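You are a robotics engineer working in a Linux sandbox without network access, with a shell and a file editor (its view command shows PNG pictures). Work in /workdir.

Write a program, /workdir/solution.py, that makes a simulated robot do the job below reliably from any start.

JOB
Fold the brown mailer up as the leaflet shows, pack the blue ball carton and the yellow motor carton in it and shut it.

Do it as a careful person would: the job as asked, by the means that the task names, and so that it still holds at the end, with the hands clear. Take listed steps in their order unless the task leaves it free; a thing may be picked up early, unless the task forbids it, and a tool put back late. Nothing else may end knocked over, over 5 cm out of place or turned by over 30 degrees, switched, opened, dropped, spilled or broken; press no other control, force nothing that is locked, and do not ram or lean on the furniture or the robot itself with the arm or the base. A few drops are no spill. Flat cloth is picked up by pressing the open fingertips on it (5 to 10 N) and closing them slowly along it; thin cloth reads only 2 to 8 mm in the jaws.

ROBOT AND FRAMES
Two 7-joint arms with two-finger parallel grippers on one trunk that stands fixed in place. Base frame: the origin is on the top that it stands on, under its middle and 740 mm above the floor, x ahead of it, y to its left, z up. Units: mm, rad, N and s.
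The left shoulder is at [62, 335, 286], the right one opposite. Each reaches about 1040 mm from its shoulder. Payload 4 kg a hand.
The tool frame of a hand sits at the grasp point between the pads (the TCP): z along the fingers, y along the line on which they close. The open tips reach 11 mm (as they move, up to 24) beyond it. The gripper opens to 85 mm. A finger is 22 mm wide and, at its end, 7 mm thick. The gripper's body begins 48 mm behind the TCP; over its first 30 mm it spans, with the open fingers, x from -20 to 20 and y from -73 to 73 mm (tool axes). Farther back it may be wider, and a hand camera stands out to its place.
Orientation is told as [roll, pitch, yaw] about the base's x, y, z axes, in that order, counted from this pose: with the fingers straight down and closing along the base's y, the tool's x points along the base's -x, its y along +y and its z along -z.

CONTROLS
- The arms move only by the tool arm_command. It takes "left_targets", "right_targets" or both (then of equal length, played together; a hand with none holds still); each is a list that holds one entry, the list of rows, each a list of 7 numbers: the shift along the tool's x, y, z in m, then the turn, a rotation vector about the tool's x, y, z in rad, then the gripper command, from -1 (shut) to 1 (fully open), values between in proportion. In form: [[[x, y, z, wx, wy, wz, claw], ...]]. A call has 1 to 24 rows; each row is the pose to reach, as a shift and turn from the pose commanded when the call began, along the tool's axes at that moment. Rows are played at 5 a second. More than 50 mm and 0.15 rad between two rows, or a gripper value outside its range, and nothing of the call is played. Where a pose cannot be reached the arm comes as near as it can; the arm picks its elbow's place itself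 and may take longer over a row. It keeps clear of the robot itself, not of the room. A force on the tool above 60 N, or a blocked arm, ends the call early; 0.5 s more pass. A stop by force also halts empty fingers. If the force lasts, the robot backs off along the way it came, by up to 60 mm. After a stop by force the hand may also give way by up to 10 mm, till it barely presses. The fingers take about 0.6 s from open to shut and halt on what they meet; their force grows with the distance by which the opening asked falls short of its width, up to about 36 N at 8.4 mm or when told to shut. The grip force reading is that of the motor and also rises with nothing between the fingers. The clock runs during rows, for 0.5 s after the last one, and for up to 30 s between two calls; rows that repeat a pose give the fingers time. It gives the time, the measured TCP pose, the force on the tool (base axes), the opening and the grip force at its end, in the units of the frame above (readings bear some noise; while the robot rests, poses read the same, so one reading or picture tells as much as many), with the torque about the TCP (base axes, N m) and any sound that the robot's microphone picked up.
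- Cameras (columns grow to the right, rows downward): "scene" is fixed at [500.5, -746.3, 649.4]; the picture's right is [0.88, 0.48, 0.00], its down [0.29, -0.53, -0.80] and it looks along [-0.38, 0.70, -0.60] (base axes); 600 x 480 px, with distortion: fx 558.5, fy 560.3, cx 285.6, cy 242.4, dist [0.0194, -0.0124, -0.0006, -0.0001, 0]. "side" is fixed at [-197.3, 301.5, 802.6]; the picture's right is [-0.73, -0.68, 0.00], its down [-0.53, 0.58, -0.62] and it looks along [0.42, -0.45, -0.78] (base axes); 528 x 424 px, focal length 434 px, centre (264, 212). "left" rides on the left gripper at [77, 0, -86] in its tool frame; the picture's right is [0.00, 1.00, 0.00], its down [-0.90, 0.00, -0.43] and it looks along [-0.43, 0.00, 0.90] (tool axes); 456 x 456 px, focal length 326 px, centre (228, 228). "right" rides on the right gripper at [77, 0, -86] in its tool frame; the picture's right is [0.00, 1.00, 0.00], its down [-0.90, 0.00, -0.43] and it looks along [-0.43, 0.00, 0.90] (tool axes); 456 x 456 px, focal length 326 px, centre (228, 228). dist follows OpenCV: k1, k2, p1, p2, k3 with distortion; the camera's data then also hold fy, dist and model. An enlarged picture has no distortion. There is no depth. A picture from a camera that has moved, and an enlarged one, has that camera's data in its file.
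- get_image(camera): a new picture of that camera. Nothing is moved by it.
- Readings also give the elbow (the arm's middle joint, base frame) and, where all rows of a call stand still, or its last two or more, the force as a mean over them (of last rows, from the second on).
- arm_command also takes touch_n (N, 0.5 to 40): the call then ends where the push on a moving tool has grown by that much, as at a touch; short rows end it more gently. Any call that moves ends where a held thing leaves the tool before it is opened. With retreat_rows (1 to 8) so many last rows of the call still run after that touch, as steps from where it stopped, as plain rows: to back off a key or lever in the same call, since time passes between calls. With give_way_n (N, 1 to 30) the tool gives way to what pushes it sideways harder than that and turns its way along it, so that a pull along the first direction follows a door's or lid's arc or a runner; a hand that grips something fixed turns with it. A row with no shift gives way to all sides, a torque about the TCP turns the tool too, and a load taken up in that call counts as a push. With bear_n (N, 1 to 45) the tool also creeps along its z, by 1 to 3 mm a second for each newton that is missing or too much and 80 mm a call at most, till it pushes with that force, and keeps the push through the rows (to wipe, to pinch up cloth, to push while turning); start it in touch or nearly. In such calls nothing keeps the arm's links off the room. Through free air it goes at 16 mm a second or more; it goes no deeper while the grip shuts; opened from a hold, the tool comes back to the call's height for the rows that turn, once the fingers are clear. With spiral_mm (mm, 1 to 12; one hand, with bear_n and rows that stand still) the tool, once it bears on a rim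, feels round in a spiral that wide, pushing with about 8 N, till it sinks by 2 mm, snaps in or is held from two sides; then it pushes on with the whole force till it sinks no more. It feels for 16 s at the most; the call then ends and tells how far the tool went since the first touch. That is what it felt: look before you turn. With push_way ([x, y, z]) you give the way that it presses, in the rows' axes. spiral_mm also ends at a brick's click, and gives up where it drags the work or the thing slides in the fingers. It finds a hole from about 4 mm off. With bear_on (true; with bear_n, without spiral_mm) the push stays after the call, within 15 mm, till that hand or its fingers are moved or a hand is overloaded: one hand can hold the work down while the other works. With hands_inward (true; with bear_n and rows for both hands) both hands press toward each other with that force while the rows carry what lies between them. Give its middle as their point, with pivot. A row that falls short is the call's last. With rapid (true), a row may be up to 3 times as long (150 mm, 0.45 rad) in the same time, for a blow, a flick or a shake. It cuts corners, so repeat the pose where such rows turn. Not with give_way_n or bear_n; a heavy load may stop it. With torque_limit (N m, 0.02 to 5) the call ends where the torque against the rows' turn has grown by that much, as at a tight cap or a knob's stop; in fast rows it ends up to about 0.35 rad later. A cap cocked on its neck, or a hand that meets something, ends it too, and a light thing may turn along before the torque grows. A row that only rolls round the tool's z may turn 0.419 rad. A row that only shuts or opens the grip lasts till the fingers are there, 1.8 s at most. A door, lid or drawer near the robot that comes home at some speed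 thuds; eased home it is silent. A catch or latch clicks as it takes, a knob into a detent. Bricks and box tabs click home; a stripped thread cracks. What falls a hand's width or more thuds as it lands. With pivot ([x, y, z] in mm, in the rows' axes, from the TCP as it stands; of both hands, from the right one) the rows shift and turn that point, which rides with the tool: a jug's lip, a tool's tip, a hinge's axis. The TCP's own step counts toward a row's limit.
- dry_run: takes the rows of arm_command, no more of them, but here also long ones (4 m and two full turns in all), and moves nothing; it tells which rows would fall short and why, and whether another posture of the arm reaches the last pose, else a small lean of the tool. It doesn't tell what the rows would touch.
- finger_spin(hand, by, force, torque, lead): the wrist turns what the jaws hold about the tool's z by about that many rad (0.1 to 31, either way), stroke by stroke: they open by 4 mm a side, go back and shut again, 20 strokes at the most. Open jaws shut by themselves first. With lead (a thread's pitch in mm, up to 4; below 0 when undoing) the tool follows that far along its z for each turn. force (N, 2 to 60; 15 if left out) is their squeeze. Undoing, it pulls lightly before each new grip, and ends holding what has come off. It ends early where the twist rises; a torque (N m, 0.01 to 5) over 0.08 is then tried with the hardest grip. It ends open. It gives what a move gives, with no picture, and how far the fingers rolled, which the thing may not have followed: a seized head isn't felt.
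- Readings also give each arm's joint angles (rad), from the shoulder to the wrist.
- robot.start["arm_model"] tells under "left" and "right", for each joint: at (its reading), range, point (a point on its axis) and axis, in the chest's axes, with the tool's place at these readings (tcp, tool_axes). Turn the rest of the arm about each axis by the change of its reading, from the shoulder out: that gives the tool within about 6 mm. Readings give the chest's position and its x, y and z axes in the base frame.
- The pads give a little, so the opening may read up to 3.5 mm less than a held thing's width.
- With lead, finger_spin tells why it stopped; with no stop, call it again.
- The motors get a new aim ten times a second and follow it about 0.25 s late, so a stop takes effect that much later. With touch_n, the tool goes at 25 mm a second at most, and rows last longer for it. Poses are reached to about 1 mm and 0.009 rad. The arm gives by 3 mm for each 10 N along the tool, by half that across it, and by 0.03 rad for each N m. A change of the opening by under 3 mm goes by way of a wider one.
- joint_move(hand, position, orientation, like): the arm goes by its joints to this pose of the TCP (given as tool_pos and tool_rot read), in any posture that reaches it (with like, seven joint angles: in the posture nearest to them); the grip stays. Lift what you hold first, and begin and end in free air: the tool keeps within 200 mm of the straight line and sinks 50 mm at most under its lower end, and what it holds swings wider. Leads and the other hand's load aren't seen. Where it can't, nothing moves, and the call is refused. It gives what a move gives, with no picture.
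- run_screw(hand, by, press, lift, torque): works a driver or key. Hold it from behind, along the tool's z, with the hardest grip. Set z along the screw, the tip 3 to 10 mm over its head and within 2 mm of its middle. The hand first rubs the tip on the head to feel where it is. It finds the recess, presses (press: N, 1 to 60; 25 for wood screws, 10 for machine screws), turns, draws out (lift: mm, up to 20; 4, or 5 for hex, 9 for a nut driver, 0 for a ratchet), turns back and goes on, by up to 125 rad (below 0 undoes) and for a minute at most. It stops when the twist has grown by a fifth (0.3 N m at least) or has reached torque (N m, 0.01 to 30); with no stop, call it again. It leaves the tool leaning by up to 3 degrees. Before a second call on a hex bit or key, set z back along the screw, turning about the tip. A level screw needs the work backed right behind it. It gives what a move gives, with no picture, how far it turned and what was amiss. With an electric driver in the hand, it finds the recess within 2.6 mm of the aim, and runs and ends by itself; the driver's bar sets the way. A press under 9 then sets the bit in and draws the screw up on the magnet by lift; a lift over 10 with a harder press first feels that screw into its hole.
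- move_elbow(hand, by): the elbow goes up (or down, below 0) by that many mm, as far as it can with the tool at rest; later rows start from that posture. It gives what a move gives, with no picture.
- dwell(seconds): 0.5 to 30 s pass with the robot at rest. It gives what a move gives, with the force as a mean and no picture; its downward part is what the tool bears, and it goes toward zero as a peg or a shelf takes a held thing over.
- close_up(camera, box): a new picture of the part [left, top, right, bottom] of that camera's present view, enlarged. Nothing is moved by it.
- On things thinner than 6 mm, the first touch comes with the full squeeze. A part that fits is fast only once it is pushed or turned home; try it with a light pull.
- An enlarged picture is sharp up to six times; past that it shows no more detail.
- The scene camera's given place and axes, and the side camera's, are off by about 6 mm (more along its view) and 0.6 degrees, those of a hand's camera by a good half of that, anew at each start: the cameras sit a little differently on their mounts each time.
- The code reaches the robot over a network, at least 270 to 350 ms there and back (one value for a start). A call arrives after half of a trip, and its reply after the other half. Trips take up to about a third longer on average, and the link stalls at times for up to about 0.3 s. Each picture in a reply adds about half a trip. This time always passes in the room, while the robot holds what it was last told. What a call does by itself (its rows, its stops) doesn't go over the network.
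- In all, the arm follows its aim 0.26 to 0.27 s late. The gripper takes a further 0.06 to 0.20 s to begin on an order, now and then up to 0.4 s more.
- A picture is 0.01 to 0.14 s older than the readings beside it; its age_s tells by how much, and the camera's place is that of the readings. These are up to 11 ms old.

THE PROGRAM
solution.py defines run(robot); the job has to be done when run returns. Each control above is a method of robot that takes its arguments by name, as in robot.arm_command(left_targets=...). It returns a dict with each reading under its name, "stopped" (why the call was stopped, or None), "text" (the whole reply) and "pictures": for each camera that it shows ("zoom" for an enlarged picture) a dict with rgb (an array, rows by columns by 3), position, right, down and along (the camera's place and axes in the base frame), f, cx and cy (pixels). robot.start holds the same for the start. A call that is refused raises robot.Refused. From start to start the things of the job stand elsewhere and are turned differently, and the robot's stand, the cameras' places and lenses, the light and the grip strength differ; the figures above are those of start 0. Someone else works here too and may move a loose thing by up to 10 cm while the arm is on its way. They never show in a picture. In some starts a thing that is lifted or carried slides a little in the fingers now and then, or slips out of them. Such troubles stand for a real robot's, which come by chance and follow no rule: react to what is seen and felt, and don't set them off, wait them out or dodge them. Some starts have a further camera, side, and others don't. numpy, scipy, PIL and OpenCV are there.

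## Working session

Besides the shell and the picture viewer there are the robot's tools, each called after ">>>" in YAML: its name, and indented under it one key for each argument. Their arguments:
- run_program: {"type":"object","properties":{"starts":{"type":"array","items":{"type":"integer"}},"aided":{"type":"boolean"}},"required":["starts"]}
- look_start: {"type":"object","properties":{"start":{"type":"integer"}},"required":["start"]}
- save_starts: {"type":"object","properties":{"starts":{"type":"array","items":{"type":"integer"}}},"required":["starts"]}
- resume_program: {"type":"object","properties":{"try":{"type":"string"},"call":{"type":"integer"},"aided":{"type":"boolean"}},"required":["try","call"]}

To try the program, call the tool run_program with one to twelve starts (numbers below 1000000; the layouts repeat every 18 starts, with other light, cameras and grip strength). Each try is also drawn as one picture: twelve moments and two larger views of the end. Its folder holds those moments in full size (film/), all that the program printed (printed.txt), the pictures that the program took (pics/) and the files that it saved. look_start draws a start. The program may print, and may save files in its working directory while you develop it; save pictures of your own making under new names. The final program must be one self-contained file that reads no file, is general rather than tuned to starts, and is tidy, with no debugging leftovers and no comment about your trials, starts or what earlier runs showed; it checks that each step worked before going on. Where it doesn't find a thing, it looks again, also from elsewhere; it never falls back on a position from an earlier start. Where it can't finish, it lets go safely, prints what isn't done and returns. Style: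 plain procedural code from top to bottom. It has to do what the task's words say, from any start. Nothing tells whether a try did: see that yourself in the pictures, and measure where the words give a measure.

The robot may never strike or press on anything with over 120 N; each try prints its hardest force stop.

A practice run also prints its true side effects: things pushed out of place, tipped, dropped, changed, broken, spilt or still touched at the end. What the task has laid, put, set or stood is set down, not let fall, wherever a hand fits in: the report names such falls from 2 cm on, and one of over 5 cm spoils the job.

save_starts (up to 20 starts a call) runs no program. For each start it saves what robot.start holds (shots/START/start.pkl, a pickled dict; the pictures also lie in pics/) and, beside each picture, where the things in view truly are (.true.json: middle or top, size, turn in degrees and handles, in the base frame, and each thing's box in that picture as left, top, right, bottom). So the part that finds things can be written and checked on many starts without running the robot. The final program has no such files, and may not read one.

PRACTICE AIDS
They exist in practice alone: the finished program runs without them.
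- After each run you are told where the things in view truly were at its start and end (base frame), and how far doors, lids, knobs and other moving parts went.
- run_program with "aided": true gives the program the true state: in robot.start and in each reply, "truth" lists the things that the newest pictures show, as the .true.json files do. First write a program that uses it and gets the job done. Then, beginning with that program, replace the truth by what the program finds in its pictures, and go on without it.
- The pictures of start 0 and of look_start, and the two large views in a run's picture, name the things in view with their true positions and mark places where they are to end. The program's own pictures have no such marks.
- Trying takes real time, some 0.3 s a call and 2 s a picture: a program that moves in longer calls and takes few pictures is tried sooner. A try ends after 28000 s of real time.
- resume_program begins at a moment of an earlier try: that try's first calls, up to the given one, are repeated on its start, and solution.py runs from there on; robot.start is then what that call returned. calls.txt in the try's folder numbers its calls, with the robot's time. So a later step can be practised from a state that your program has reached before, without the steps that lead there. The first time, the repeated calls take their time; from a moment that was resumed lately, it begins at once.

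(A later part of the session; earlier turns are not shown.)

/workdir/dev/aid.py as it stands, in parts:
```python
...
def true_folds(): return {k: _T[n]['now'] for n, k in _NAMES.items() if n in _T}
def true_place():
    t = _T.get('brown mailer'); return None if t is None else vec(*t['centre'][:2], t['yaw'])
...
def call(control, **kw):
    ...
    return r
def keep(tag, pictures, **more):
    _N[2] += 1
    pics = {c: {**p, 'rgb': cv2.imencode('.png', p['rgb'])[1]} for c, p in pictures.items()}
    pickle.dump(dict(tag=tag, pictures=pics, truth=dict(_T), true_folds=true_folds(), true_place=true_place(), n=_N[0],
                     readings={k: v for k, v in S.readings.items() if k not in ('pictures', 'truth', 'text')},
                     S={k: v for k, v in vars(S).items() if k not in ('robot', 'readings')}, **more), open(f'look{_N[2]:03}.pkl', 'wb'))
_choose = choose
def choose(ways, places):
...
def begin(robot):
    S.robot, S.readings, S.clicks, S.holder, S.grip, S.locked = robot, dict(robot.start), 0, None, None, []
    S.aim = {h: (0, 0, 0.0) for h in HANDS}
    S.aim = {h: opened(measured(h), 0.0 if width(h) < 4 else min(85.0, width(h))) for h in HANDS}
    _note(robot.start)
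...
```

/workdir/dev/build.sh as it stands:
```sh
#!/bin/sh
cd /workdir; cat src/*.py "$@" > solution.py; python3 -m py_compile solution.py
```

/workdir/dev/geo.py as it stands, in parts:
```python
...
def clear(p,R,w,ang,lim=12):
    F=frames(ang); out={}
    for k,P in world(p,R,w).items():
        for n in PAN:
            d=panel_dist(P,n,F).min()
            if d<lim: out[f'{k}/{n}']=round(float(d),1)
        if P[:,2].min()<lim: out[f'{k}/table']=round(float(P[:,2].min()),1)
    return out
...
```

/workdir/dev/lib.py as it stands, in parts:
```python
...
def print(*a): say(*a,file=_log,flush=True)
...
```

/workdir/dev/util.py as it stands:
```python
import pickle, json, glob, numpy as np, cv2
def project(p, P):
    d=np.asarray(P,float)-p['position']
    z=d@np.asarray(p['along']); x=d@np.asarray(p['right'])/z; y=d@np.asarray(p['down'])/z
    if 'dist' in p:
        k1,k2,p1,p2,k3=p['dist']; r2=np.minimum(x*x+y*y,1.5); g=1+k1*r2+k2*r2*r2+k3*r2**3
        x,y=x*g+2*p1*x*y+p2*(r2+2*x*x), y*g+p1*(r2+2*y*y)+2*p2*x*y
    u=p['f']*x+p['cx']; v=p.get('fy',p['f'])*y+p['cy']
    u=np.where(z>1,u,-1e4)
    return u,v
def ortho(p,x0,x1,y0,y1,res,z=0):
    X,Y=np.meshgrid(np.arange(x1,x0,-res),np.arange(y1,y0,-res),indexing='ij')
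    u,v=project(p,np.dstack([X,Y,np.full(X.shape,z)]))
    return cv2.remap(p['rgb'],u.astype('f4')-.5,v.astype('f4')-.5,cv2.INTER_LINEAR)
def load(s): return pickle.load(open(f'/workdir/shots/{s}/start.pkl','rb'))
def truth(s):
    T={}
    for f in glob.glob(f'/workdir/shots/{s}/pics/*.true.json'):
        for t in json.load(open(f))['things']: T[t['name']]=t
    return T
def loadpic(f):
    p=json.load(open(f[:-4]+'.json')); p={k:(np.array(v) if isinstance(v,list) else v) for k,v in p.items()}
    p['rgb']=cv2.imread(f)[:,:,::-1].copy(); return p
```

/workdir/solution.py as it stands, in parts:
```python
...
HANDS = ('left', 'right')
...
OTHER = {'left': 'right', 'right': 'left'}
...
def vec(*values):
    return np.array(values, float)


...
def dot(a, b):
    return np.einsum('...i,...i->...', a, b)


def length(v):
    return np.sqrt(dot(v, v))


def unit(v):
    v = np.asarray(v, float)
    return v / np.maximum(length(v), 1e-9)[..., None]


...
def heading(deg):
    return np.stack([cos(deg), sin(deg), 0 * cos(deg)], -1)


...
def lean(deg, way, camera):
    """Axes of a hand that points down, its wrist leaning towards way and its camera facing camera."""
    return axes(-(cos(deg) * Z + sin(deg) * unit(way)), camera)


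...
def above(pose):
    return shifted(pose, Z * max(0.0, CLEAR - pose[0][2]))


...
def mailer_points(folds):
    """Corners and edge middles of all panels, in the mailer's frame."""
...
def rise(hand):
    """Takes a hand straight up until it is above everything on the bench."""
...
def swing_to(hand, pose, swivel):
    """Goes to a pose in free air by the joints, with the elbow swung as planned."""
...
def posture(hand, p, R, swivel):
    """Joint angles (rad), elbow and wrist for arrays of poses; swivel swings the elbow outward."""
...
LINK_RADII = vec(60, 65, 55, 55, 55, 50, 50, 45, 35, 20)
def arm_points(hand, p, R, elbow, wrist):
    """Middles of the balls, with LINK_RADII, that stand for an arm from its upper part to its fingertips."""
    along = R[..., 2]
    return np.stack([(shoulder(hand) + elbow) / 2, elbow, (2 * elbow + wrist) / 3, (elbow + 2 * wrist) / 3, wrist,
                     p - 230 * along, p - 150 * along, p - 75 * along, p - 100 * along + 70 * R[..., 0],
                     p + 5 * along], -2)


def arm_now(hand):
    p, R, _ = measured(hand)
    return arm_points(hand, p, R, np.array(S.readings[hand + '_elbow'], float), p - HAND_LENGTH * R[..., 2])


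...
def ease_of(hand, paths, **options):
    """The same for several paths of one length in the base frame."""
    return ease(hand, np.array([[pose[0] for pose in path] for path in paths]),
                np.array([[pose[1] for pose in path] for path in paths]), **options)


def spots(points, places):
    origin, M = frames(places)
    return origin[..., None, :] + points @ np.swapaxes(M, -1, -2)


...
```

View /tmp/a.png

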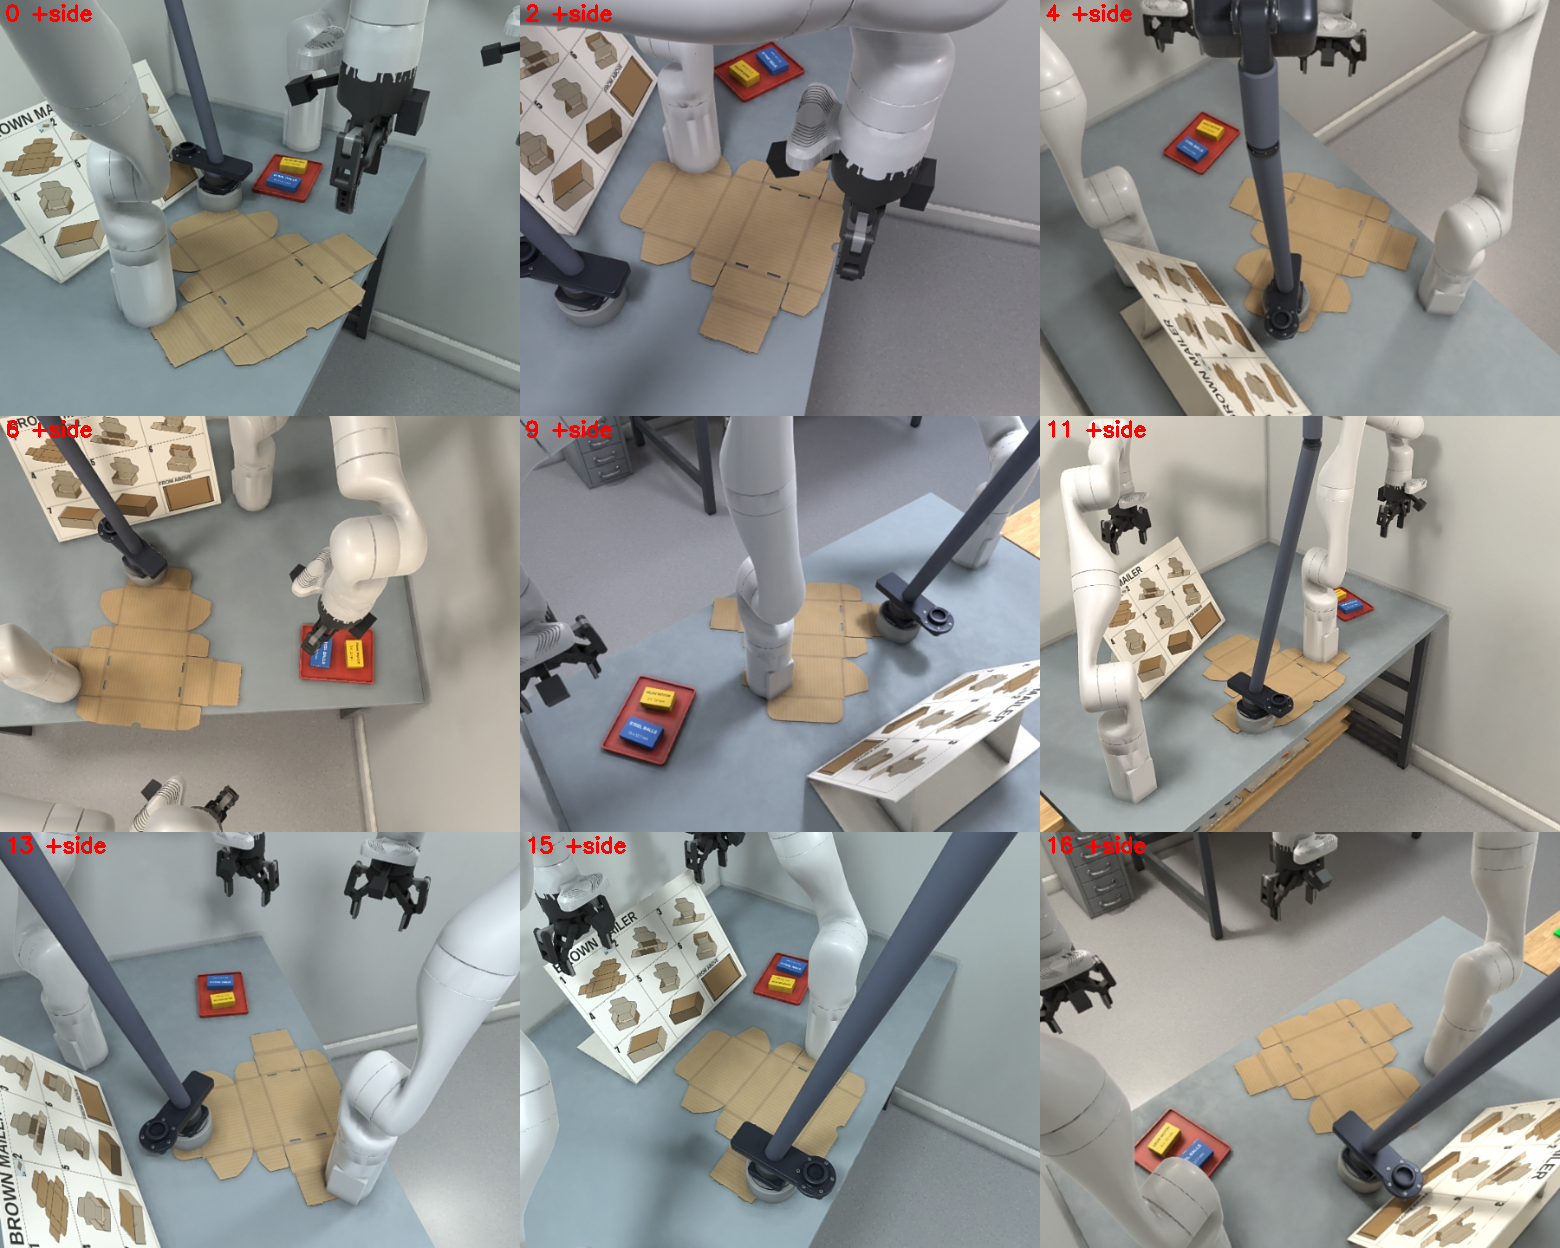

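```bash
cd /workdir; cat > src/d1_views.py <<'EOF'


# ---------------------------------------------------------------- cameras

EYE = vec(77, 0, -86)                   # a hand's camera in the tool frame
EYE_AXES = np.column_stack([V, vec(-0.902, 0, -0.431), vec(-0.431, 0, 0.902)])
FIXTURES = np.array([(0, 0, z, 24) for z in range(80, 1100, 30)] + [(0, 0, 25, 55), (35, 0, 65, 45), (-45, 0, 65, 45)]
                    + [(60, 330 * s, z, 58) for s in (1, -1) for z in range(20, 340, 40)], float)


def arm_balls(points):
    """Middles and radii of balls that cover an arm without gaps."""
    chain = np.column_stack([points, LINK_RADII + 4])
    chain = np.vstack([2 * chain[0] - chain[1], chain])
    return np.vstack([np.linspace(chain[i], chain[i + 1], 4) for i in range(8)] + [np.linspace(chain[8], chain[10], 4), chain[9]])


def view_of(name, picture):
    """A picture with its camera's data and the balls that hide things from it."""
    hidden_by = [arm_balls(arm_now(hand))[:20 if hand == name else None] for hand in HANDS]
    return SimpleNamespace(
        name=name, rgb=picture['rgb'], eye=np.array(picture['position'], float),
        R=np.column_stack([picture['right'], picture['down'], picture['along']]),
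        focal=vec(picture['f'], picture.get('fy', picture['f'])), centre=vec(picture['cx'], picture['cy']),
        dist=np.array(picture.get('dist', np.zeros(5)), float), balls=np.vstack([FIXTURES] + hidden_by),
        limit=vec(picture['rgb'].shape[1], 300 if name in HANDS else picture['rgb'].shape[0]))


def take_view(name):
    return view_of(name, call('get_image', camera=name)['pictures'][name])


def hidden(eye, points, balls):
    """Which points lie behind one of the balls."""
    rays, to_balls = points - eye, balls[:, :3] - eye
    along = np.clip(unit(rays) @ to_balls.T, 0, length(rays)[:, None])
    return (dot(to_balls, to_balls) - 2 * along * (unit(rays) @ to_balls.T) + along ** 2 < balls[:, 3] ** 2).any(-1)


def share_seen(hand, pose, points):
    """The share of these points that a hand's camera would see from a pose."""
    eye = pose[0] + pose[1] @ EYE
    x, y, z = ((points - eye) @ pose[1] @ EYE_AXES).T
    framed = (np.abs(x) < 0.66 * z) & (y > -0.66 * z) & (y < 0.2 * z)
    return np.mean(framed & ~hidden(eye, points, np.vstack([FIXTURES, arm_balls(arm_now(OTHER[hand]))])))


def viewpoints(hand, target, distances, height):
    """Poses all round a target from which the hand's camera has it in the clear part of its picture."""
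    poses = []
    for distance, turn, top in product(distances, range(0, 360, 20), (1, -1)):
        way = heading(turn)
        R = lean(np.degrees(np.arctan2(distance, height)) - 12 * top, way, top * way)
        poses.append((target + way * distance + Z * height - R @ EYE, R, S.aim[hand][2]))
    return poses


def go_to_view(hand, poses, worth):
    """Takes a hand to the pose that is worth the most among those it can reach. Returns whether there was one."""
    margin, swivel, _ = ease_of(hand, [[pose] for pose in poses])
    other = arm_now(OTHER[hand])
    scores = []
    for pose, room, turn in zip(poses, margin, swivel):
        own = arm_points(hand, *pose[:2], *posture(hand, *pose[:2], turn)[1:])
        gap = (length(own[:, None] - other) - LINK_RADII[:, None] - LINK_RADII).min()
        way = length(pose[0] - S.aim[hand][0]) / 2000 + (3 - np.trace(pose[1].T @ S.aim[hand][1])) / 40
        scores.append(worth(pose) - way if min(room - 10, gap - 40) > 0 else -np.inf)
    rise(hand)
    for i in np.argsort(scores)[:-4:-1]:
        if scores[i] > -np.inf:
            try:
                swing_to(hand, poses[i], swivel[i])
                return True
            except Failed:
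                continue
    return False


def tour_blank(hand):
    """Three pictures of the flat blank from different sides."""
    views, points = [], spots(mailer_points(S.folds), S.place)
    for _ in range(3):
        def worth(pose):
            sameness = max([(pose[1] @ EYE_AXES)[:, 0] @ view.R[:, 0] for view in views], default=0)
            return share_seen(hand, pose, points) - 0.5 * max(sameness, -0.5)
        if go_to_view(hand, viewpoints(hand, points.mean(0), (60, 160, 260), 440), worth):
            views.append(take_view(hand))
    return views


def tour_bench(hand):
    """Pictures of the bench all round the blank, taken from above the blank."""
    views, middle = [], S.place * vec(1, 1, 0)
    for turn in (-20, 35, 90, 145, 200):
        way, across = heading(S.place[2] + turn), heading(S.place[2] + turn + 90)
        points = np.array([middle + far * (way + side * across) for far in (300, 450, 600, 750) for side in (-0.4, 0, 0.4)])
        poses = [pose for pose in viewpoints(hand, middle + 480 * way, (350, 480, 620), 480)
                 if length((pose[0] - middle)[:2]) < 320]
        if go_to_view(hand, poses, lambda pose: share_seen(hand, pose, points)):
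            views.append(take_view(hand))
    return views
EOF
python3 - <<'EOF'
s=open('/workdir/dev/aid.py').read()
a=s.index('def keep('); b=s.index('_choose = choose')
s=s[:a]+'''def keep(tag, views, **more):
    _N[2] += 1
    views = [{**vars(v), 'rgb': cv2.imencode('.png', v.rgb)[1]} for v in views]
    views = [{k: x for k, x in v.items() if k in ('name', 'rgb', 'eye', 'R', 'focal', 'centre', 'dist', 'balls', 'limit')} for v in views]
    pickle.dump(dict(tag=tag, views=views, truth=dict(_T), true_folds=true_folds(), true_place=true_place(), n=_N[0],
                     readings={k: v for k, v in S.readings.items() if k not in ('pictures', 'truth', 'text')},
                     S={k: v for k, v in vars(S).items() if k not in ('robot', 'readings', 'views', 'room')}, **more), open(f'look{_N[2]:03}.pkl', 'wb'))
'''+s[b:]
open('/workdir/dev/aid.py','w').write(s)
EOF
cat > dev/x2.py <<'EOF'
def run(robot):
    begin(robot); S.place = true_place(); S.folds = {}; S.walls = [(U, 3000)]; S.blocks = {}
    views = [view_of(n, p) for n, p in robot.start['pictures'].items()]
    first = min(HANDS, key=lambda h: length(S.aim[h][0][:2] - S.place[:2])); home = S.aim[first]
    near = tour_blank(first); far = tour_bench(first)
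    swing_to(first, above(home), 0)
    near2 = tour_blank(OTHER[first])
    keep('survey', views + near + far + near2, counts=(len(views), len(near), len(far), len(near2)))
    print(first, len(near), len(far), len(near2), S.readings['time_s'], round(time.time() - _N[1]), time.strftime('%H:%M:%S'))
EOF
sh dev/build.sh dev/aid.py dev/x2.py
cat > dev/fake.py <<'EOF'
"""A kinematic stand-in for the robot, to catch coding errors offline."""
import pickle, numpy as np
from scipy.spatial.transform import Rotation
class Fake:
    class Refused(Exception): pass
    def __init__(s, n, G):
        s.start = pickle.load(open(f'/workdir/shots/{n}/start.pkl', 'rb')); s.G = G; s.r = dict(s.start); s.t = 0
        import util; s.start['truth'] = list(util.truth(n).values()); s.cmd = {}
    def pose(s, h): return np.array(s.r[h + '_tool_pos'], float), Rotation.from_euler('xyz', s.r[h + '_tool_rot']).as_matrix() @ s.G['DOWN']
    def put(s, h, p, R):
        s.r[h + '_tool_pos'] = list(p); s.r[h + '_tool_rot'] = list(Rotation.from_matrix(R @ s.G['DOWN']).as_euler('xyz'))
        q, e, _ = s.G['posture'](h, np.array(p), R, 0.0); s.r[h + '_elbow'] = list(e); s.r[h + '_joint angles'] = list(q)
    def out(s, dt, stopped=None):
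        s.t += dt; s.r.update(time_s=s.t, text='', stopped=stopped); s.r.pop('truth', None); return dict(s.r)
    def joint_move(s, hand, position, orientation, like):
        s.put(hand, position, Rotation.from_euler('xyz', orientation).as_matrix() @ s.G['DOWN']); return s.out(3)
    def arm_command(s, **kw):
        for h in ('left', 'right'):
            if h + '_targets' in kw:
                rows = kw[h + '_targets'][0]; r = np.array(rows[-1]); p, R = s.pose(h)
                s.put(h, p + R @ r[:3] * 1000, R @ Rotation.from_rotvec(r[3:6]).as_matrix()); s.r[h + '_grip_width'] = max(2.8, (r[6] + 1) * 42.5)
        return s.out(len(rows) / 5 + 1.2, 'touch' if kw.get('touch_n') == 2 else None)
    def dwell(s, seconds): return s.out(seconds)
    def move_elbow(s, **kw): return s.out(2)
    def get_image(s, camera):
        p = dict(s.start['pictures'][camera])
        if camera in ('left', 'right'):
            q, R = s.pose(camera); C = R @ s.G['EYE_AXES']; p.update(position=q + R @ s.G['EYE'], right=C[:, 0], down=C[:, 1], along=C[:, 2])
        return {**s.out(.5), 'pictures': {camera: p}}
EOF
cat > dev/t3.py <<'EOF'
import sys,time,os; sys.path.insert(0,'/workdir/dev')
import fake
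os.chdir('/tmp'); exec(open('/workdir/solution.py').read())
for n in map(int,sys.argv[1:]):
    _T.clear(); _N[1]=time.time(); print(n,end=' '); run(fake.Fake(n,globals()))
EOF
python3 dev/t3.py 0 2 6 8 9 11 15; python3 -c "
import sys; sys.path.insert(0,'dev')
from util import *
for s in (0,8,11):
  p=load(s)['pictures']['left']; print({k:v for k,v in p.items() if k!='rgb'}, load(s)['left_tool_pos'],load(s)['left_tool_rot'])"
```

```text
0 right 3 5 3 41.5 1 01:07:45
2 right 3 5 3 42.9 1 01:07:45
6 right 3 5 3 42.9 1 01:07:46
8 right 3 5 3 44.5 1 01:07:46
9 right 3 4 3 39.4 1 01:07:47
11 left 3 5 3 41.5 1 01:07:48
15 left 3 5 3 43.1 1 01:07:48
{'position': array([463.9,  56.8, 382. ]), 'right': array([ 1.e-03,  1.e+00, -2.e-04]), 'down': array([ 9.027e-01, -9.000e-04,  4.302e-01]), 'along': array([ 4.302e-01, -6.000e-04, -9.027e-01]), 'f': 326.5, 'cx': 228.0, 'cy': 228.0, 'age_s': 0.083} [540.5, 56.1, 296.1] [0.0, 0.0, 0.0]
{'position': array([382.2,  20.3, 332.7]), 'right': array([-6.0e-04,  1.0e+00,  1.1e-03]), 'down': array([9.028e-01, 1.000e-04, 4.300e-01]), 'along': array([ 0.43  ,  0.0014, -0.9028]), 'f': 326.5, 'cx': 228.0, 'cy': 228.0, 'age_s': 0.038} [459.6, 19.8, 246.5] [0.0, 0.0, 0.0]
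{'position': array([463.5, -57.2, 378.6]), 'right': array([-0.0012,  1.    ,  0.001 ]), 'down': array([9.026e-01, 6.000e-04, 4.303e-01]), 'along': array([ 0.4303,  0.0015, -0.9026]), 'f': 326.5, 'cx': 228.0, 'cy': 228.0, 'age_s': 0.028} [540.3, -57.7, 292.8] [0.0, 0.0, 0.0]
```

>>> run_program:
  starts: [0,2,6,11]
  aided: true

```text
start 0: the program ran to its end; ended at 107 s after 33 calls; force stops 0; side effects: none; picture: runs/034_start0/film.png
truly, at the start (base frame, mm): brown mailer middle [229.0, -193.0, 2.0], turned 63.0 degrees; blue ball carton middle [104.0, 119.0, 13.0], turned 3.0 degrees; brown mailer inside top [225.0, -191.0, 3.0], turned 63.0 degrees; yellow motor carton middle [94.0, 195.0, 14.0], turned 12.0 degrees; brown mailer front wall middle [304.0, -232.0, 2.0], turned to -0.0 degrees (shut 90.0, open 0.0); brown mailer left front ear middle [251.0, -332.0, 2.0], turned to -0.0 degrees (shut 90.0, open 0.0); brown mailer right front ear middle [355.0, -130.0, 2.0], turned to -0.0 degrees (shut 90.0, open 0.0); brown mailer right inner wall middle [316.0, -23.0, 2.0], turned to -0.0 degrees (shut 90.0, open 0.0); brown mailer left outer wall middle [172.0, -303.0, 2.0], turned to 0.0 degrees (shut 90.0, open 0.0); brown mailer right outer wall middle [286.0, -83.0, 2.0], turned to 0.0 degrees (shut 90.0, open 0.0); brown mailer right wall top middle [301.0, -53.0, 2.0], turned to -0.0 degrees (shut 90.0, open 0.0); brown mailer left wall top middle [157.0, -334.0, 2.0], turned to -0.0 degrees (shut 90.0, open 0.0); brown mailer back wall middle [154.0, -154.0, 2.0], turned to -0.0 degrees (shut 90.0, open 0.0); brown mailer left inner wall middle [142.0, -363.0, 2.0], turned to -0.0 degrees (shut 90.0, open 0.0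); brown mailer left back ear middle [103.0, -256.0, 2.0], turned to 0.0 degrees (shut 90.0, open 0.0); brown mailer right back ear middle [207.0, -54.0, 2.0], turned to 0.0 degrees (shut 90.0, open 0.0)
truly, at the end (base frame, mm): brown mailer middle [229.0, -193.0, 2.0], turned 63.0 degrees; blue ball carton middle [104.0, 119.0, 13.0], turned 3.0 degrees; brown mailer inside top [225.0, -191.0, 3.0], turned 63.0 degrees; yellow motor carton middle [94.0, 195.0, 14.0], turned 12.0 degrees; brown mailer front wall middle [304.0, -232.0, 2.0], turned to -0.0 degrees (shut 90.0, open 0.0); brown mailer tuck flap middle [10.0, -80.0, 2.0], turned to -0.0 degrees (shut 90.0, open 0.0); brown mailer lid middle [80.0, -117.0, 2.0], turned to -0.0 degrees (shut 90.0, open 0.0); brown mailer right lid wing middle [127.0, -24.0, 2.0], turned to 0.0 degrees (shut 90.0, open 0.0); mailer leaflet middle [-190.0, -147.0, 133.0], turned 84.0 degrees; brown mailer left front ear middle [251.0, -332.0, 2.0], turned to -0.0 degrees (shut 90.0, open 0.0); brown mailer right front ear middle [355.0, -130.0, 2.0], turned to -0.0 degrees (shut 90.0, open 0.0); brown mailer back wall middle [154.0, -154.0, 2.0], turned to -0.0 degrees (shut 90.0, open 0.0); brown mailer left lid wing middle [32.0, -209.0, 2.0], turned to 0.0 degrees (shut 90.0, open 0.0); brown mailer right back ear middle [207.0, -54.0, 2.0], turned to 0.0 degrees (shut 90.0, open 0.0); brown mailer left back ear middle [103.0, -256.0, 2.0], turned to 0.0 degrees (shut 90.0, open 0.0); brown mailer left outer wall middle [172.0, -303.0, 2.0], turned to 0.0 degrees (shut 90.0, open 0.0)
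truly, parts that move: brown mailer front wall turns from 90 (shut) to 0 (open) degrees: -0 at the start, -0 to -0 on the way, -0 at the end; brown mailer left front ear turns from 90 (shut) to 0 (open) degrees: -0 at the start, -0 to -0 on the way, -0 at the end; brown mailer right front ear turns from 90 (shut) to 0 (open) degrees: -0 at the start, -0 to -0 on the way, -0 at the end; brown mailer right inner wall turns from 90 (shut) to 0 (open) degrees: -0 at the start, -0 to -0 on the way, -0 at the end; brown mailer left outer wall turns from 90 (shut) to 0 (open) degrees: 0 at the start, 0 to 0 on the way, 0 at the end; brown mailer right outer wall turns from 90 (shut) to 0 (open) degrees: 0 at the start, 0 to 0 on the way, 0 at the end; brown mailer right wall top turns from 90 (shut) to 0 (open) degrees: -0 at the start, -0 to -0 on the way, -0 at the end; brown mailer left wall top turns from 90 (shut) to 0 (open) degrees: -0 at the start, -0 to -0 on the way, -0 at the end
right 3 5 2 105.2 100 01:10:22

start 2: the program ran to its end; ended at 97 s after 24 calls; force stops 0; side effects: none; picture: runs/034_start2/film.png
truly, at the start (base frame, mm): brown mailer middle [249.0, 201.0, 2.0], turned 85.0 degrees; blue ball carton middle [136.0, 632.0, 13.0], turned 135.0 degrees; brown mailer inside top [245.0, 201.0, 3.0], turned 85.0 degrees; yellow motor carton middle [87.0, 574.0, 14.0], turned 145.0 degrees; order tray middle [111.0, 603.0, 5.0], turned 140.0 degrees; brown mailer left front ear middle [321.0, 80.0, 2.0], turned to -0.0 degrees (shut 90.0, open 0.0); brown mailer left wall top middle [234.0, 44.0, 2.0], turned to -0.0 degrees (shut 90.0, open 0.0); brown mailer left outer wall middle [238.0, 77.0, 2.0], turned to 0.0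 degrees (shut 90.0, open 0.0); brown mailer left inner wall middle [232.0, 10.0, 2.0], turned to -0.0 degrees (shut 90.0, open 0.0); brown mailer front wall middle [332.0, 193.0, 2.0], turned to -0.0 degrees (shut 90.0, open 0.0); brown mailer left back ear middle [156.0, 95.0, 2.0], turned to 0.0 degrees (shut 90.0, open 0.0); brown mailer back wall middle [164.0, 208.0, 2.0], turned to -0.0 degrees (shut 90.0, open 0.0); brown mailer right front ear middle [341.0, 307.0, 2.0], turned to -0.0 degrees (shut 90.0, open 0.0); brown mailer left lid wing middle [72.0, 112.0, 2.0], turned to 0.0 degrees (shut 90.0, open 0.0); brown mailer right outer wall middle [260.0, 324.0, 2.0], turned to 0.0 degrees (shut 90.0, open 0.0); brown mailer right inner wall middle [266.0, 391.0, 2.0], turned to -0.0 degrees (shut 90.0, open 0.0)
truly, at the end (base frame, mm): brown mailer middle [249.0, 201.0, 2.0], turned 85.0 degrees; blue ball carton middle [136.0, 632.0, 13.0], turned 135.0 degrees; brown mailer inside top [245.0, 201.0, 3.0], turned 85.0 degrees; yellow motor carton middle [87.0, 574.0, 14.0], turned 145.0 degrees; brown mailer left front ear middle [321.0, 80.0, 2.0], turned to -0.0 degrees (shut 90.0, open 0.0); brown mailer left wall top middle [234.0, 44.0, 2.0], turned to -0.0 degrees (shut 90.0, open 0.0); brown mailer left outer wall middle [238.0, 77.0, 2.0], turned to 0.0 degrees (shut 90.0, open 0.0); brown mailer left inner wall middle [232.0, 10.0, 2.0], turned to -0.0 degrees (shut 90.0, open 0.0); brown mailer front wall middle [332.0, 193.0, 2.0], turned to -0.0 degrees (shut 90.0, open 0.0); brown mailer back wall middle [164.0, 208.0, 2.0], turned to -0.0 degrees (shut 90.0, open 0.0); brown mailer left back ear middle [156.0, 95.0, 2.0], turned to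 0.0 degrees (shut 90.0, open 0.0); brown mailer lid middle [82.0, 216.0, 2.0], turned to -0.0 degrees (shut 90.0, open 0.0); brown mailer right back ear middle [176.0, 321.0, 2.0], turned to 0.0 degrees (shut 90.0, open 0.0); brown mailer right outer wall middle [260.0, 324.0, 2.0], turned to 0.0 degrees (shut 90.0, open 0.0); brown mailer left lid wing middle [72.0, 112.0, 2.0], turned to 0.0 degrees (shut 90.0, open 0.0); brown mailer right lid wing middle [91.0, 320.0, 2.0], turned to 0.0 degrees (shut 90.0, open 0.0)
truly, parts that move: brown mailer left front ear turns from 90 (shut) to 0 (open) degrees: -0 at the start, -0 to -0 on the way, -0 at the end; brown mailer left wall top turns from 90 (shut) to 0 (open) degrees: -0 at the start, -0 to -0 on the way, -0 at the end; brown mailer left outer wall turns from 90 (shut) to 0 (open) degrees: 0 at the start, 0 to 0 on the way, 0 at the end; brown mailer left inner wall turns from 90 (shut) to 0 (open) degrees: -0 at the start, -0 to -0 on the way, -0 at the end; brown mailer front wall turns from 90 (shut) to 0 (open) degrees: -0 at the start, -0 to -0 on the way, -0 at the end; brown mailer left back ear turns from 90 (shut) to 0 (open) degrees: 0 at the start, 0 to 0 on the way, 0 at the end; brown mailer back wall turns from 90 (shut) to 0 (open) degrees: -0 at the start, -0 to -0 on the way, -0 at the end; brown mailer right front ear turns from 90 (shut) to 0 (open) degrees: -0 at the start, -0 to -0 on the way, -0 at the end
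right 3 5 3 96.3 88 01:10:08

start 6: the program ran to its end; ended at 116 s after 35 calls; force stops 0; side effects: none; picture: runs/034_start6/film.png
truly, at the start (base frame, mm): brown mailer middle [189.0, -193.0, 2.0], turned 37.0 degrees; blue ball carton middle [457.0, 121.0, 13.0], turned -57.0 degrees; brown mailer inside top [187.0, -190.0, 3.0], turned 37.0 degrees; yellow motor carton middle [517.0, 168.0, 14.0], turned -48.0 degrees; order tray middle [487.0, 144.0, 5.0], turned -52.0 degrees; brown mailer right front ear middle [330.0, -192.0, 2.0], turned to -0.0 degrees (shut 90.0, open 0.0); brown mailer right inner wall middle [343.0, -79.0, 2.0], turned to -0.0 degrees (shut 90.0, open 0.0); brown mailer right wall top middle [316.0, -99.0, 2.0], turned to -0.0 degrees (shut 90.0, open 0.0); brown mailer front wall middle [240.0, -261.0, 2.0], turned to -0.0 degrees (shut 90.0, open 0.0); brown mailer right outer wall middle [289.0, -119.0, 2.0], turned to 0.0 degrees (shut 90.0, open 0.0); brown mailer right back ear middle [231.0, -58.0, 2.0], turned to 0.0 degrees (shut 90.0, open 0.0); brown mailer right lid wing middle [173.0, 4.0, 2.0], turned to 0.0 degrees (shut 90.0, open 0.0); brown mailer left front ear middle [148.0, -328.0, 2.0], turned to -0.0 degrees (shut 90.0, open 0.0)
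truly, at the end (base frame, mm): brown mailer middle [189.0, -193.0, 2.0], turned 37.0 degrees; blue ball carton middle [457.0, 121.0, 13.0], turned -57.0 degrees; brown mailer inside top [187.0, -190.0, 3.0], turned 37.0 degrees; yellow motor carton middle [517.0, 168.0, 14.0], turned -48.0 degrees; brown mailer back wall middle [139.0, -125.0, 2.0], turned to -0.0 degrees (shut 90.0, open 0.0); brown mailer right front ear middle [330.0, -192.0, 2.0], turned to -0.0 degrees (shut 90.0, open 0.0); brown mailer lid middle [89.0, -59.0, 2.0], turned to -0.0 degrees (shut 90.0, open 0.0); brown mailer left back ear middle [49.0, -194.0, 2.0], turned to 0.0 degrees (shut 90.0, open 0.0); brown mailer right back ear middle [231.0, -58.0, 2.0], turned to 0.0 degrees (shut 90.0, open 0.0); brown mailer left outer wall middle [90.0, -267.0, 2.0], turned to 0.0 degrees (shut 90.0, open 0.0); brown mailer right outer wall middle [289.0, -119.0, 2.0], turned to 0.0 degrees (shut 90.0, open 0.0); brown mailer front wall middle [240.0, -261.0, 2.0], turned to -0.0 degrees (shut 90.0, open 0.0); brown mailer left lid wing middle [6.0, -121.0, 2.0], turned to 0.0 degrees (shut 90.0, open 0.0); brown mailer right lid wing middle [173.0, 4.0, 2.0], turned to 0.0 degrees (shut 90.0, open 0.0); brown mailer left wall top middle [63.0, -287.0, 2.0], turned to -0.0 degrees (shut 90.0, open 0.0); brown mailer right wall top middle [316.0, -99.0, 2.0], turned to -0.0 degrees (shut 90.0, open 0.0)
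truly, parts that move: brown mailer right front ear turns from 90 (shut) to 0 (open) degrees: -0 at the start, -0 to -0 on the way, -0 at the end; brown mailer right inner wall turns from 90 (shut) to 0 (open) degrees: -0 at the start, -0 to -0 on the way, -0 at the end; brown mailer right wall top turns from 90 (shut) to 0 (open) degrees: -0 at the start, -0 to -0 on the way, -0 at the end; brown mailer front wall turns from 90 (shut) to 0 (open) degrees: -0 at the start, -0 to -0 on the way, -0 at the end; brown mailer right outer wall turns from 90 (shut) to 0 (open) degrees: 0 at the start, 0 to 0 on the way, 0 at the end; brown mailer right back ear turns from 90 (shut) to 0 (open) degrees: 0 at the start, 0 to 0 on the way, 0 at the end; brown mailer right lid wing turns from 90 (shut) to 0 (open) degrees: 0 at the start, 0 to 0 on the way, 0 at the end; brown mailer left front ear turns from 90 (shut) to 0 (open) degrees: -0 at the start, -0 to -0 on the way, -0 at the end
right 3 5 3 115.5 103 01:10:24

start 11: the program ran to its end; ended at 114 s after 32 calls; force stops 0; side effects: none; picture: runs/034_start11/film.png
truly, at the start (base frame, mm): brown mailer middle [38.0, -157.0, 2.0], turned -93.0 degrees; blue ball carton middle [133.0, -586.0, 13.0], turned -108.0 degrees; brown mailer inside top [42.0, -157.0, 3.0], turned -93.0 degrees; yellow motor carton middle [207.0, -604.0, 14.0], turned -98.0 degrees; mailer leaflet middle [422.0, -35.0, 133.0], turned -74.0 degrees; order tray middle [170.0, -595.0, 5.0], turned -103.0 degrees; brown mailer tuck flap middle [285.0, -170.0, 2.0], turned to -0.0 degrees (shut 90.0, open 0.0); brown mailer right inner wall middle [28.0, -348.0, 2.0], turned to -0.0 degrees (shut 90.0, open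 0.0); brown mailer left lid wing middle [211.0, -62.0, 2.0], turned to 0.0 degrees (shut 90.0, open 0.0)
truly, at the end (base frame, mm): brown mailer middle [38.0, -157.0, 2.0], turned -93.0 degrees; blue ball carton middle [133.0, -586.0, 13.0], turned -108.0 degrees; brown mailer inside top [42.0, -157.0, 3.0], turned -93.0 degrees; yellow motor carton middle [207.0, -604.0, 14.0], turned -98.0 degrees; mailer leaflet middle [422.0, -35.0, 133.0], turned -74.0 degrees; brown mailer front wall middle [-46.0, -153.0, 2.0], turned to -0.0 degrees (shut 90.0, open 0.0); brown mailer right front ear middle [-51.0, -267.0, 2.0], turned to -0.0 degrees (shut 90.0, open 0.0); brown mailer left front ear middle [-39.0, -39.0, 2.0], turned to -0.0 degrees (shut 90.0, open 0.0); brown mailer right outer wall middle [32.0, -281.0, 2.0], turned to 0.0 degrees (shut 90.0, open 0.0); brown mailer back wall middle [123.0, -162.0, 2.0], turned to -0.0 degrees (shut 90.0, open 0.0); brown mailer left outer wall middle [45.0, -33.0, 2.0], turned to 0.0 degrees (shut 90.0, open 0.0); brown mailer right wall top middle [30.0, -315.0, 2.0], turned to -0.0 degrees (shut 90.0, open 0.0); brown mailer left wall top middle [47.0, 0.0, 2.0], turned to -0.0 degrees (shut 90.0, open 0.0); brown mailer right back ear middle [115.0, -275.0, 2.0], turned to 0.0 degrees (shut 90.0, open 0.0); brown mailer left back ear middle [127.0, -48.0, 2.0], turned to 0.0 degrees (shut 90.0, open 0.0); brown mailer right inner wall middle [28.0, -348.0, 2.0], turned to -0.0 degrees (shut 90.0, open 0.0)
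truly, parts that move: brown mailer tuck flap turns from 90 (shut) to 0 (open) degrees: -0 at the start, -0 to -0 on the way, -0 at the end; brown mailer right inner wall turns from 90 (shut) to 0 (open) degrees: -0 at the start, -0 to -0 on the way, -0 at the end; brown mailer left lid wing turns from 90 (shut) to 0 (open) degrees: 0 at the start, 0 to 0 on the way, 0 at the end; brown mailer lid turns from 90 (shut) to 0 (open) degrees: -0 at the start, -0 to -0 on the way, -0 at the end; brown mailer left back ear turns from 90 (shut) to 0 (open) degrees: 0 at the start, 0 to 0 on the way, 0 at the end; brown mailer back wall turns from 90 (shut) to 0 (open) degrees: -0 at the start, -0 to -0 on the way, -0 at the end; brown mailer right lid wing turns from 90 (shut) to 0 (open) degrees: 0 at the start, 0 to 0 on the way, 0 at the end; brown mailer left outer wall turns from 90 (shut) to 0 (open) degrees: 0 at the start, 0 to 0 on the way, 0 at the end
left 3 4 3 113.3 103 01:10:25
```

```bash
ls /workdir/runs | tail -4
```

```text
034_start0
034_start11
034_start2
034_start6
```

```bash
cd /workdir; grep -h -v "^#[0-9]* [0-9]*/" runs/034_start*/log.txt | cut -c1-160 | head -30; grep -h "\['" runs/034_start*/log.txt | cut -c1-300 | head; cat > dev/vl.py <<'EOF'
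import pickle, cv2, numpy as np, glob, os, sys
from types import SimpleNamespace
def load_look(f):
    d = pickle.load(open(f, 'rb')); d['views'] = [SimpleNamespace(**{**v, 'rgb': cv2.imdecode(v['rgb'], 1)}) for v in d['views']]; return d
def sheet(ims, k=300, n=5, out='/tmp/a.png'):
    cells = []
    for im in ims:
        if im.ndim == 2: im = cv2.cvtColor(im, cv2.COLOR_GRAY2RGB)
        s = k / max(im.shape[:2]); im = cv2.resize(im, None, fx=s, fy=s, interpolation=cv2.INTER_AREA); c = np.zeros((k, k, 3), np.uint8); c[:im.shape[0], :im.shape[1]] = im[:k, :k]; cells.append(c)
    while len(cells) % n: cells.append(cells[0] * 0)
    cv2.imwrite(out, np.vstack([np.hstack(cells[i:i + n]) for i in range(0, len(cells), n)])[:, :, ::-1])
def source():
    return ''.join(open(f).read() for f in sorted(glob.glob('/workdir/src/*.py')))
EOF
python3 - <<'EOF'
import sys; sys.path.insert(0,'dev')
from vl import *
ims=[]
for s in (0,11):
    d=load_look(f'runs/034_start{s}/look001.pkl'); ims+=[v.rgb for v in d['views'][4:]][:12]
    while len(ims)%6: ims.append(ims[0]*0)
sheet(ims,260,6)
EOF
```

```text
#22 REFUSED joint_move left it found no way there; nothing moved
#24 REFUSED joint_move left it found no way there; nothing moved
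#27 REFUSED joint_move left it found no way there; nothing moved
#28 REFUSED joint_move left it found no way there; nothing moved
#29 REFUSED joint_move left it found no way there; nothing moved
#30 REFUSED joint_move left it found no way there; nothing moved
#31 REFUSED joint_move left it found no way there; nothing moved
#32 REFUSED joint_move left it found no way there; nothing moved
#33 REFUSED joint_move left it found no way there; nothing moved
#7 REFUSED joint_move left it found no way there; nothing moved
#8 REFUSED joint_move left it found no way there; nothing moved
#10 REFUSED joint_move left it found no way there; nothing moved
#11 REFUSED joint_move left it found no way there; nothing moved
#12 REFUSED joint_move left it found no way there; nothing moved
#13 REFUSED joint_move left it found no way there; nothing moved
#14 REFUSED joint_move left it found no way there; nothing moved
#16 REFUSED joint_move left it found no way there; nothing moved
#17 REFUSED joint_move left it found no way there; nothing moved
#8 REFUSED joint_move right it found no way there; nothing moved
#10 REFUSED joint_move right it found no way there; nothing moved
#14 REFUSED joint_move right it found no way there; nothing moved
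#19 REFUSED joint_move right it found no way there; nothing moved
#20 REFUSED joint_move right it found no way there; nothing moved
#22 REFUSED joint_move right it found no way there; nothing moved
```

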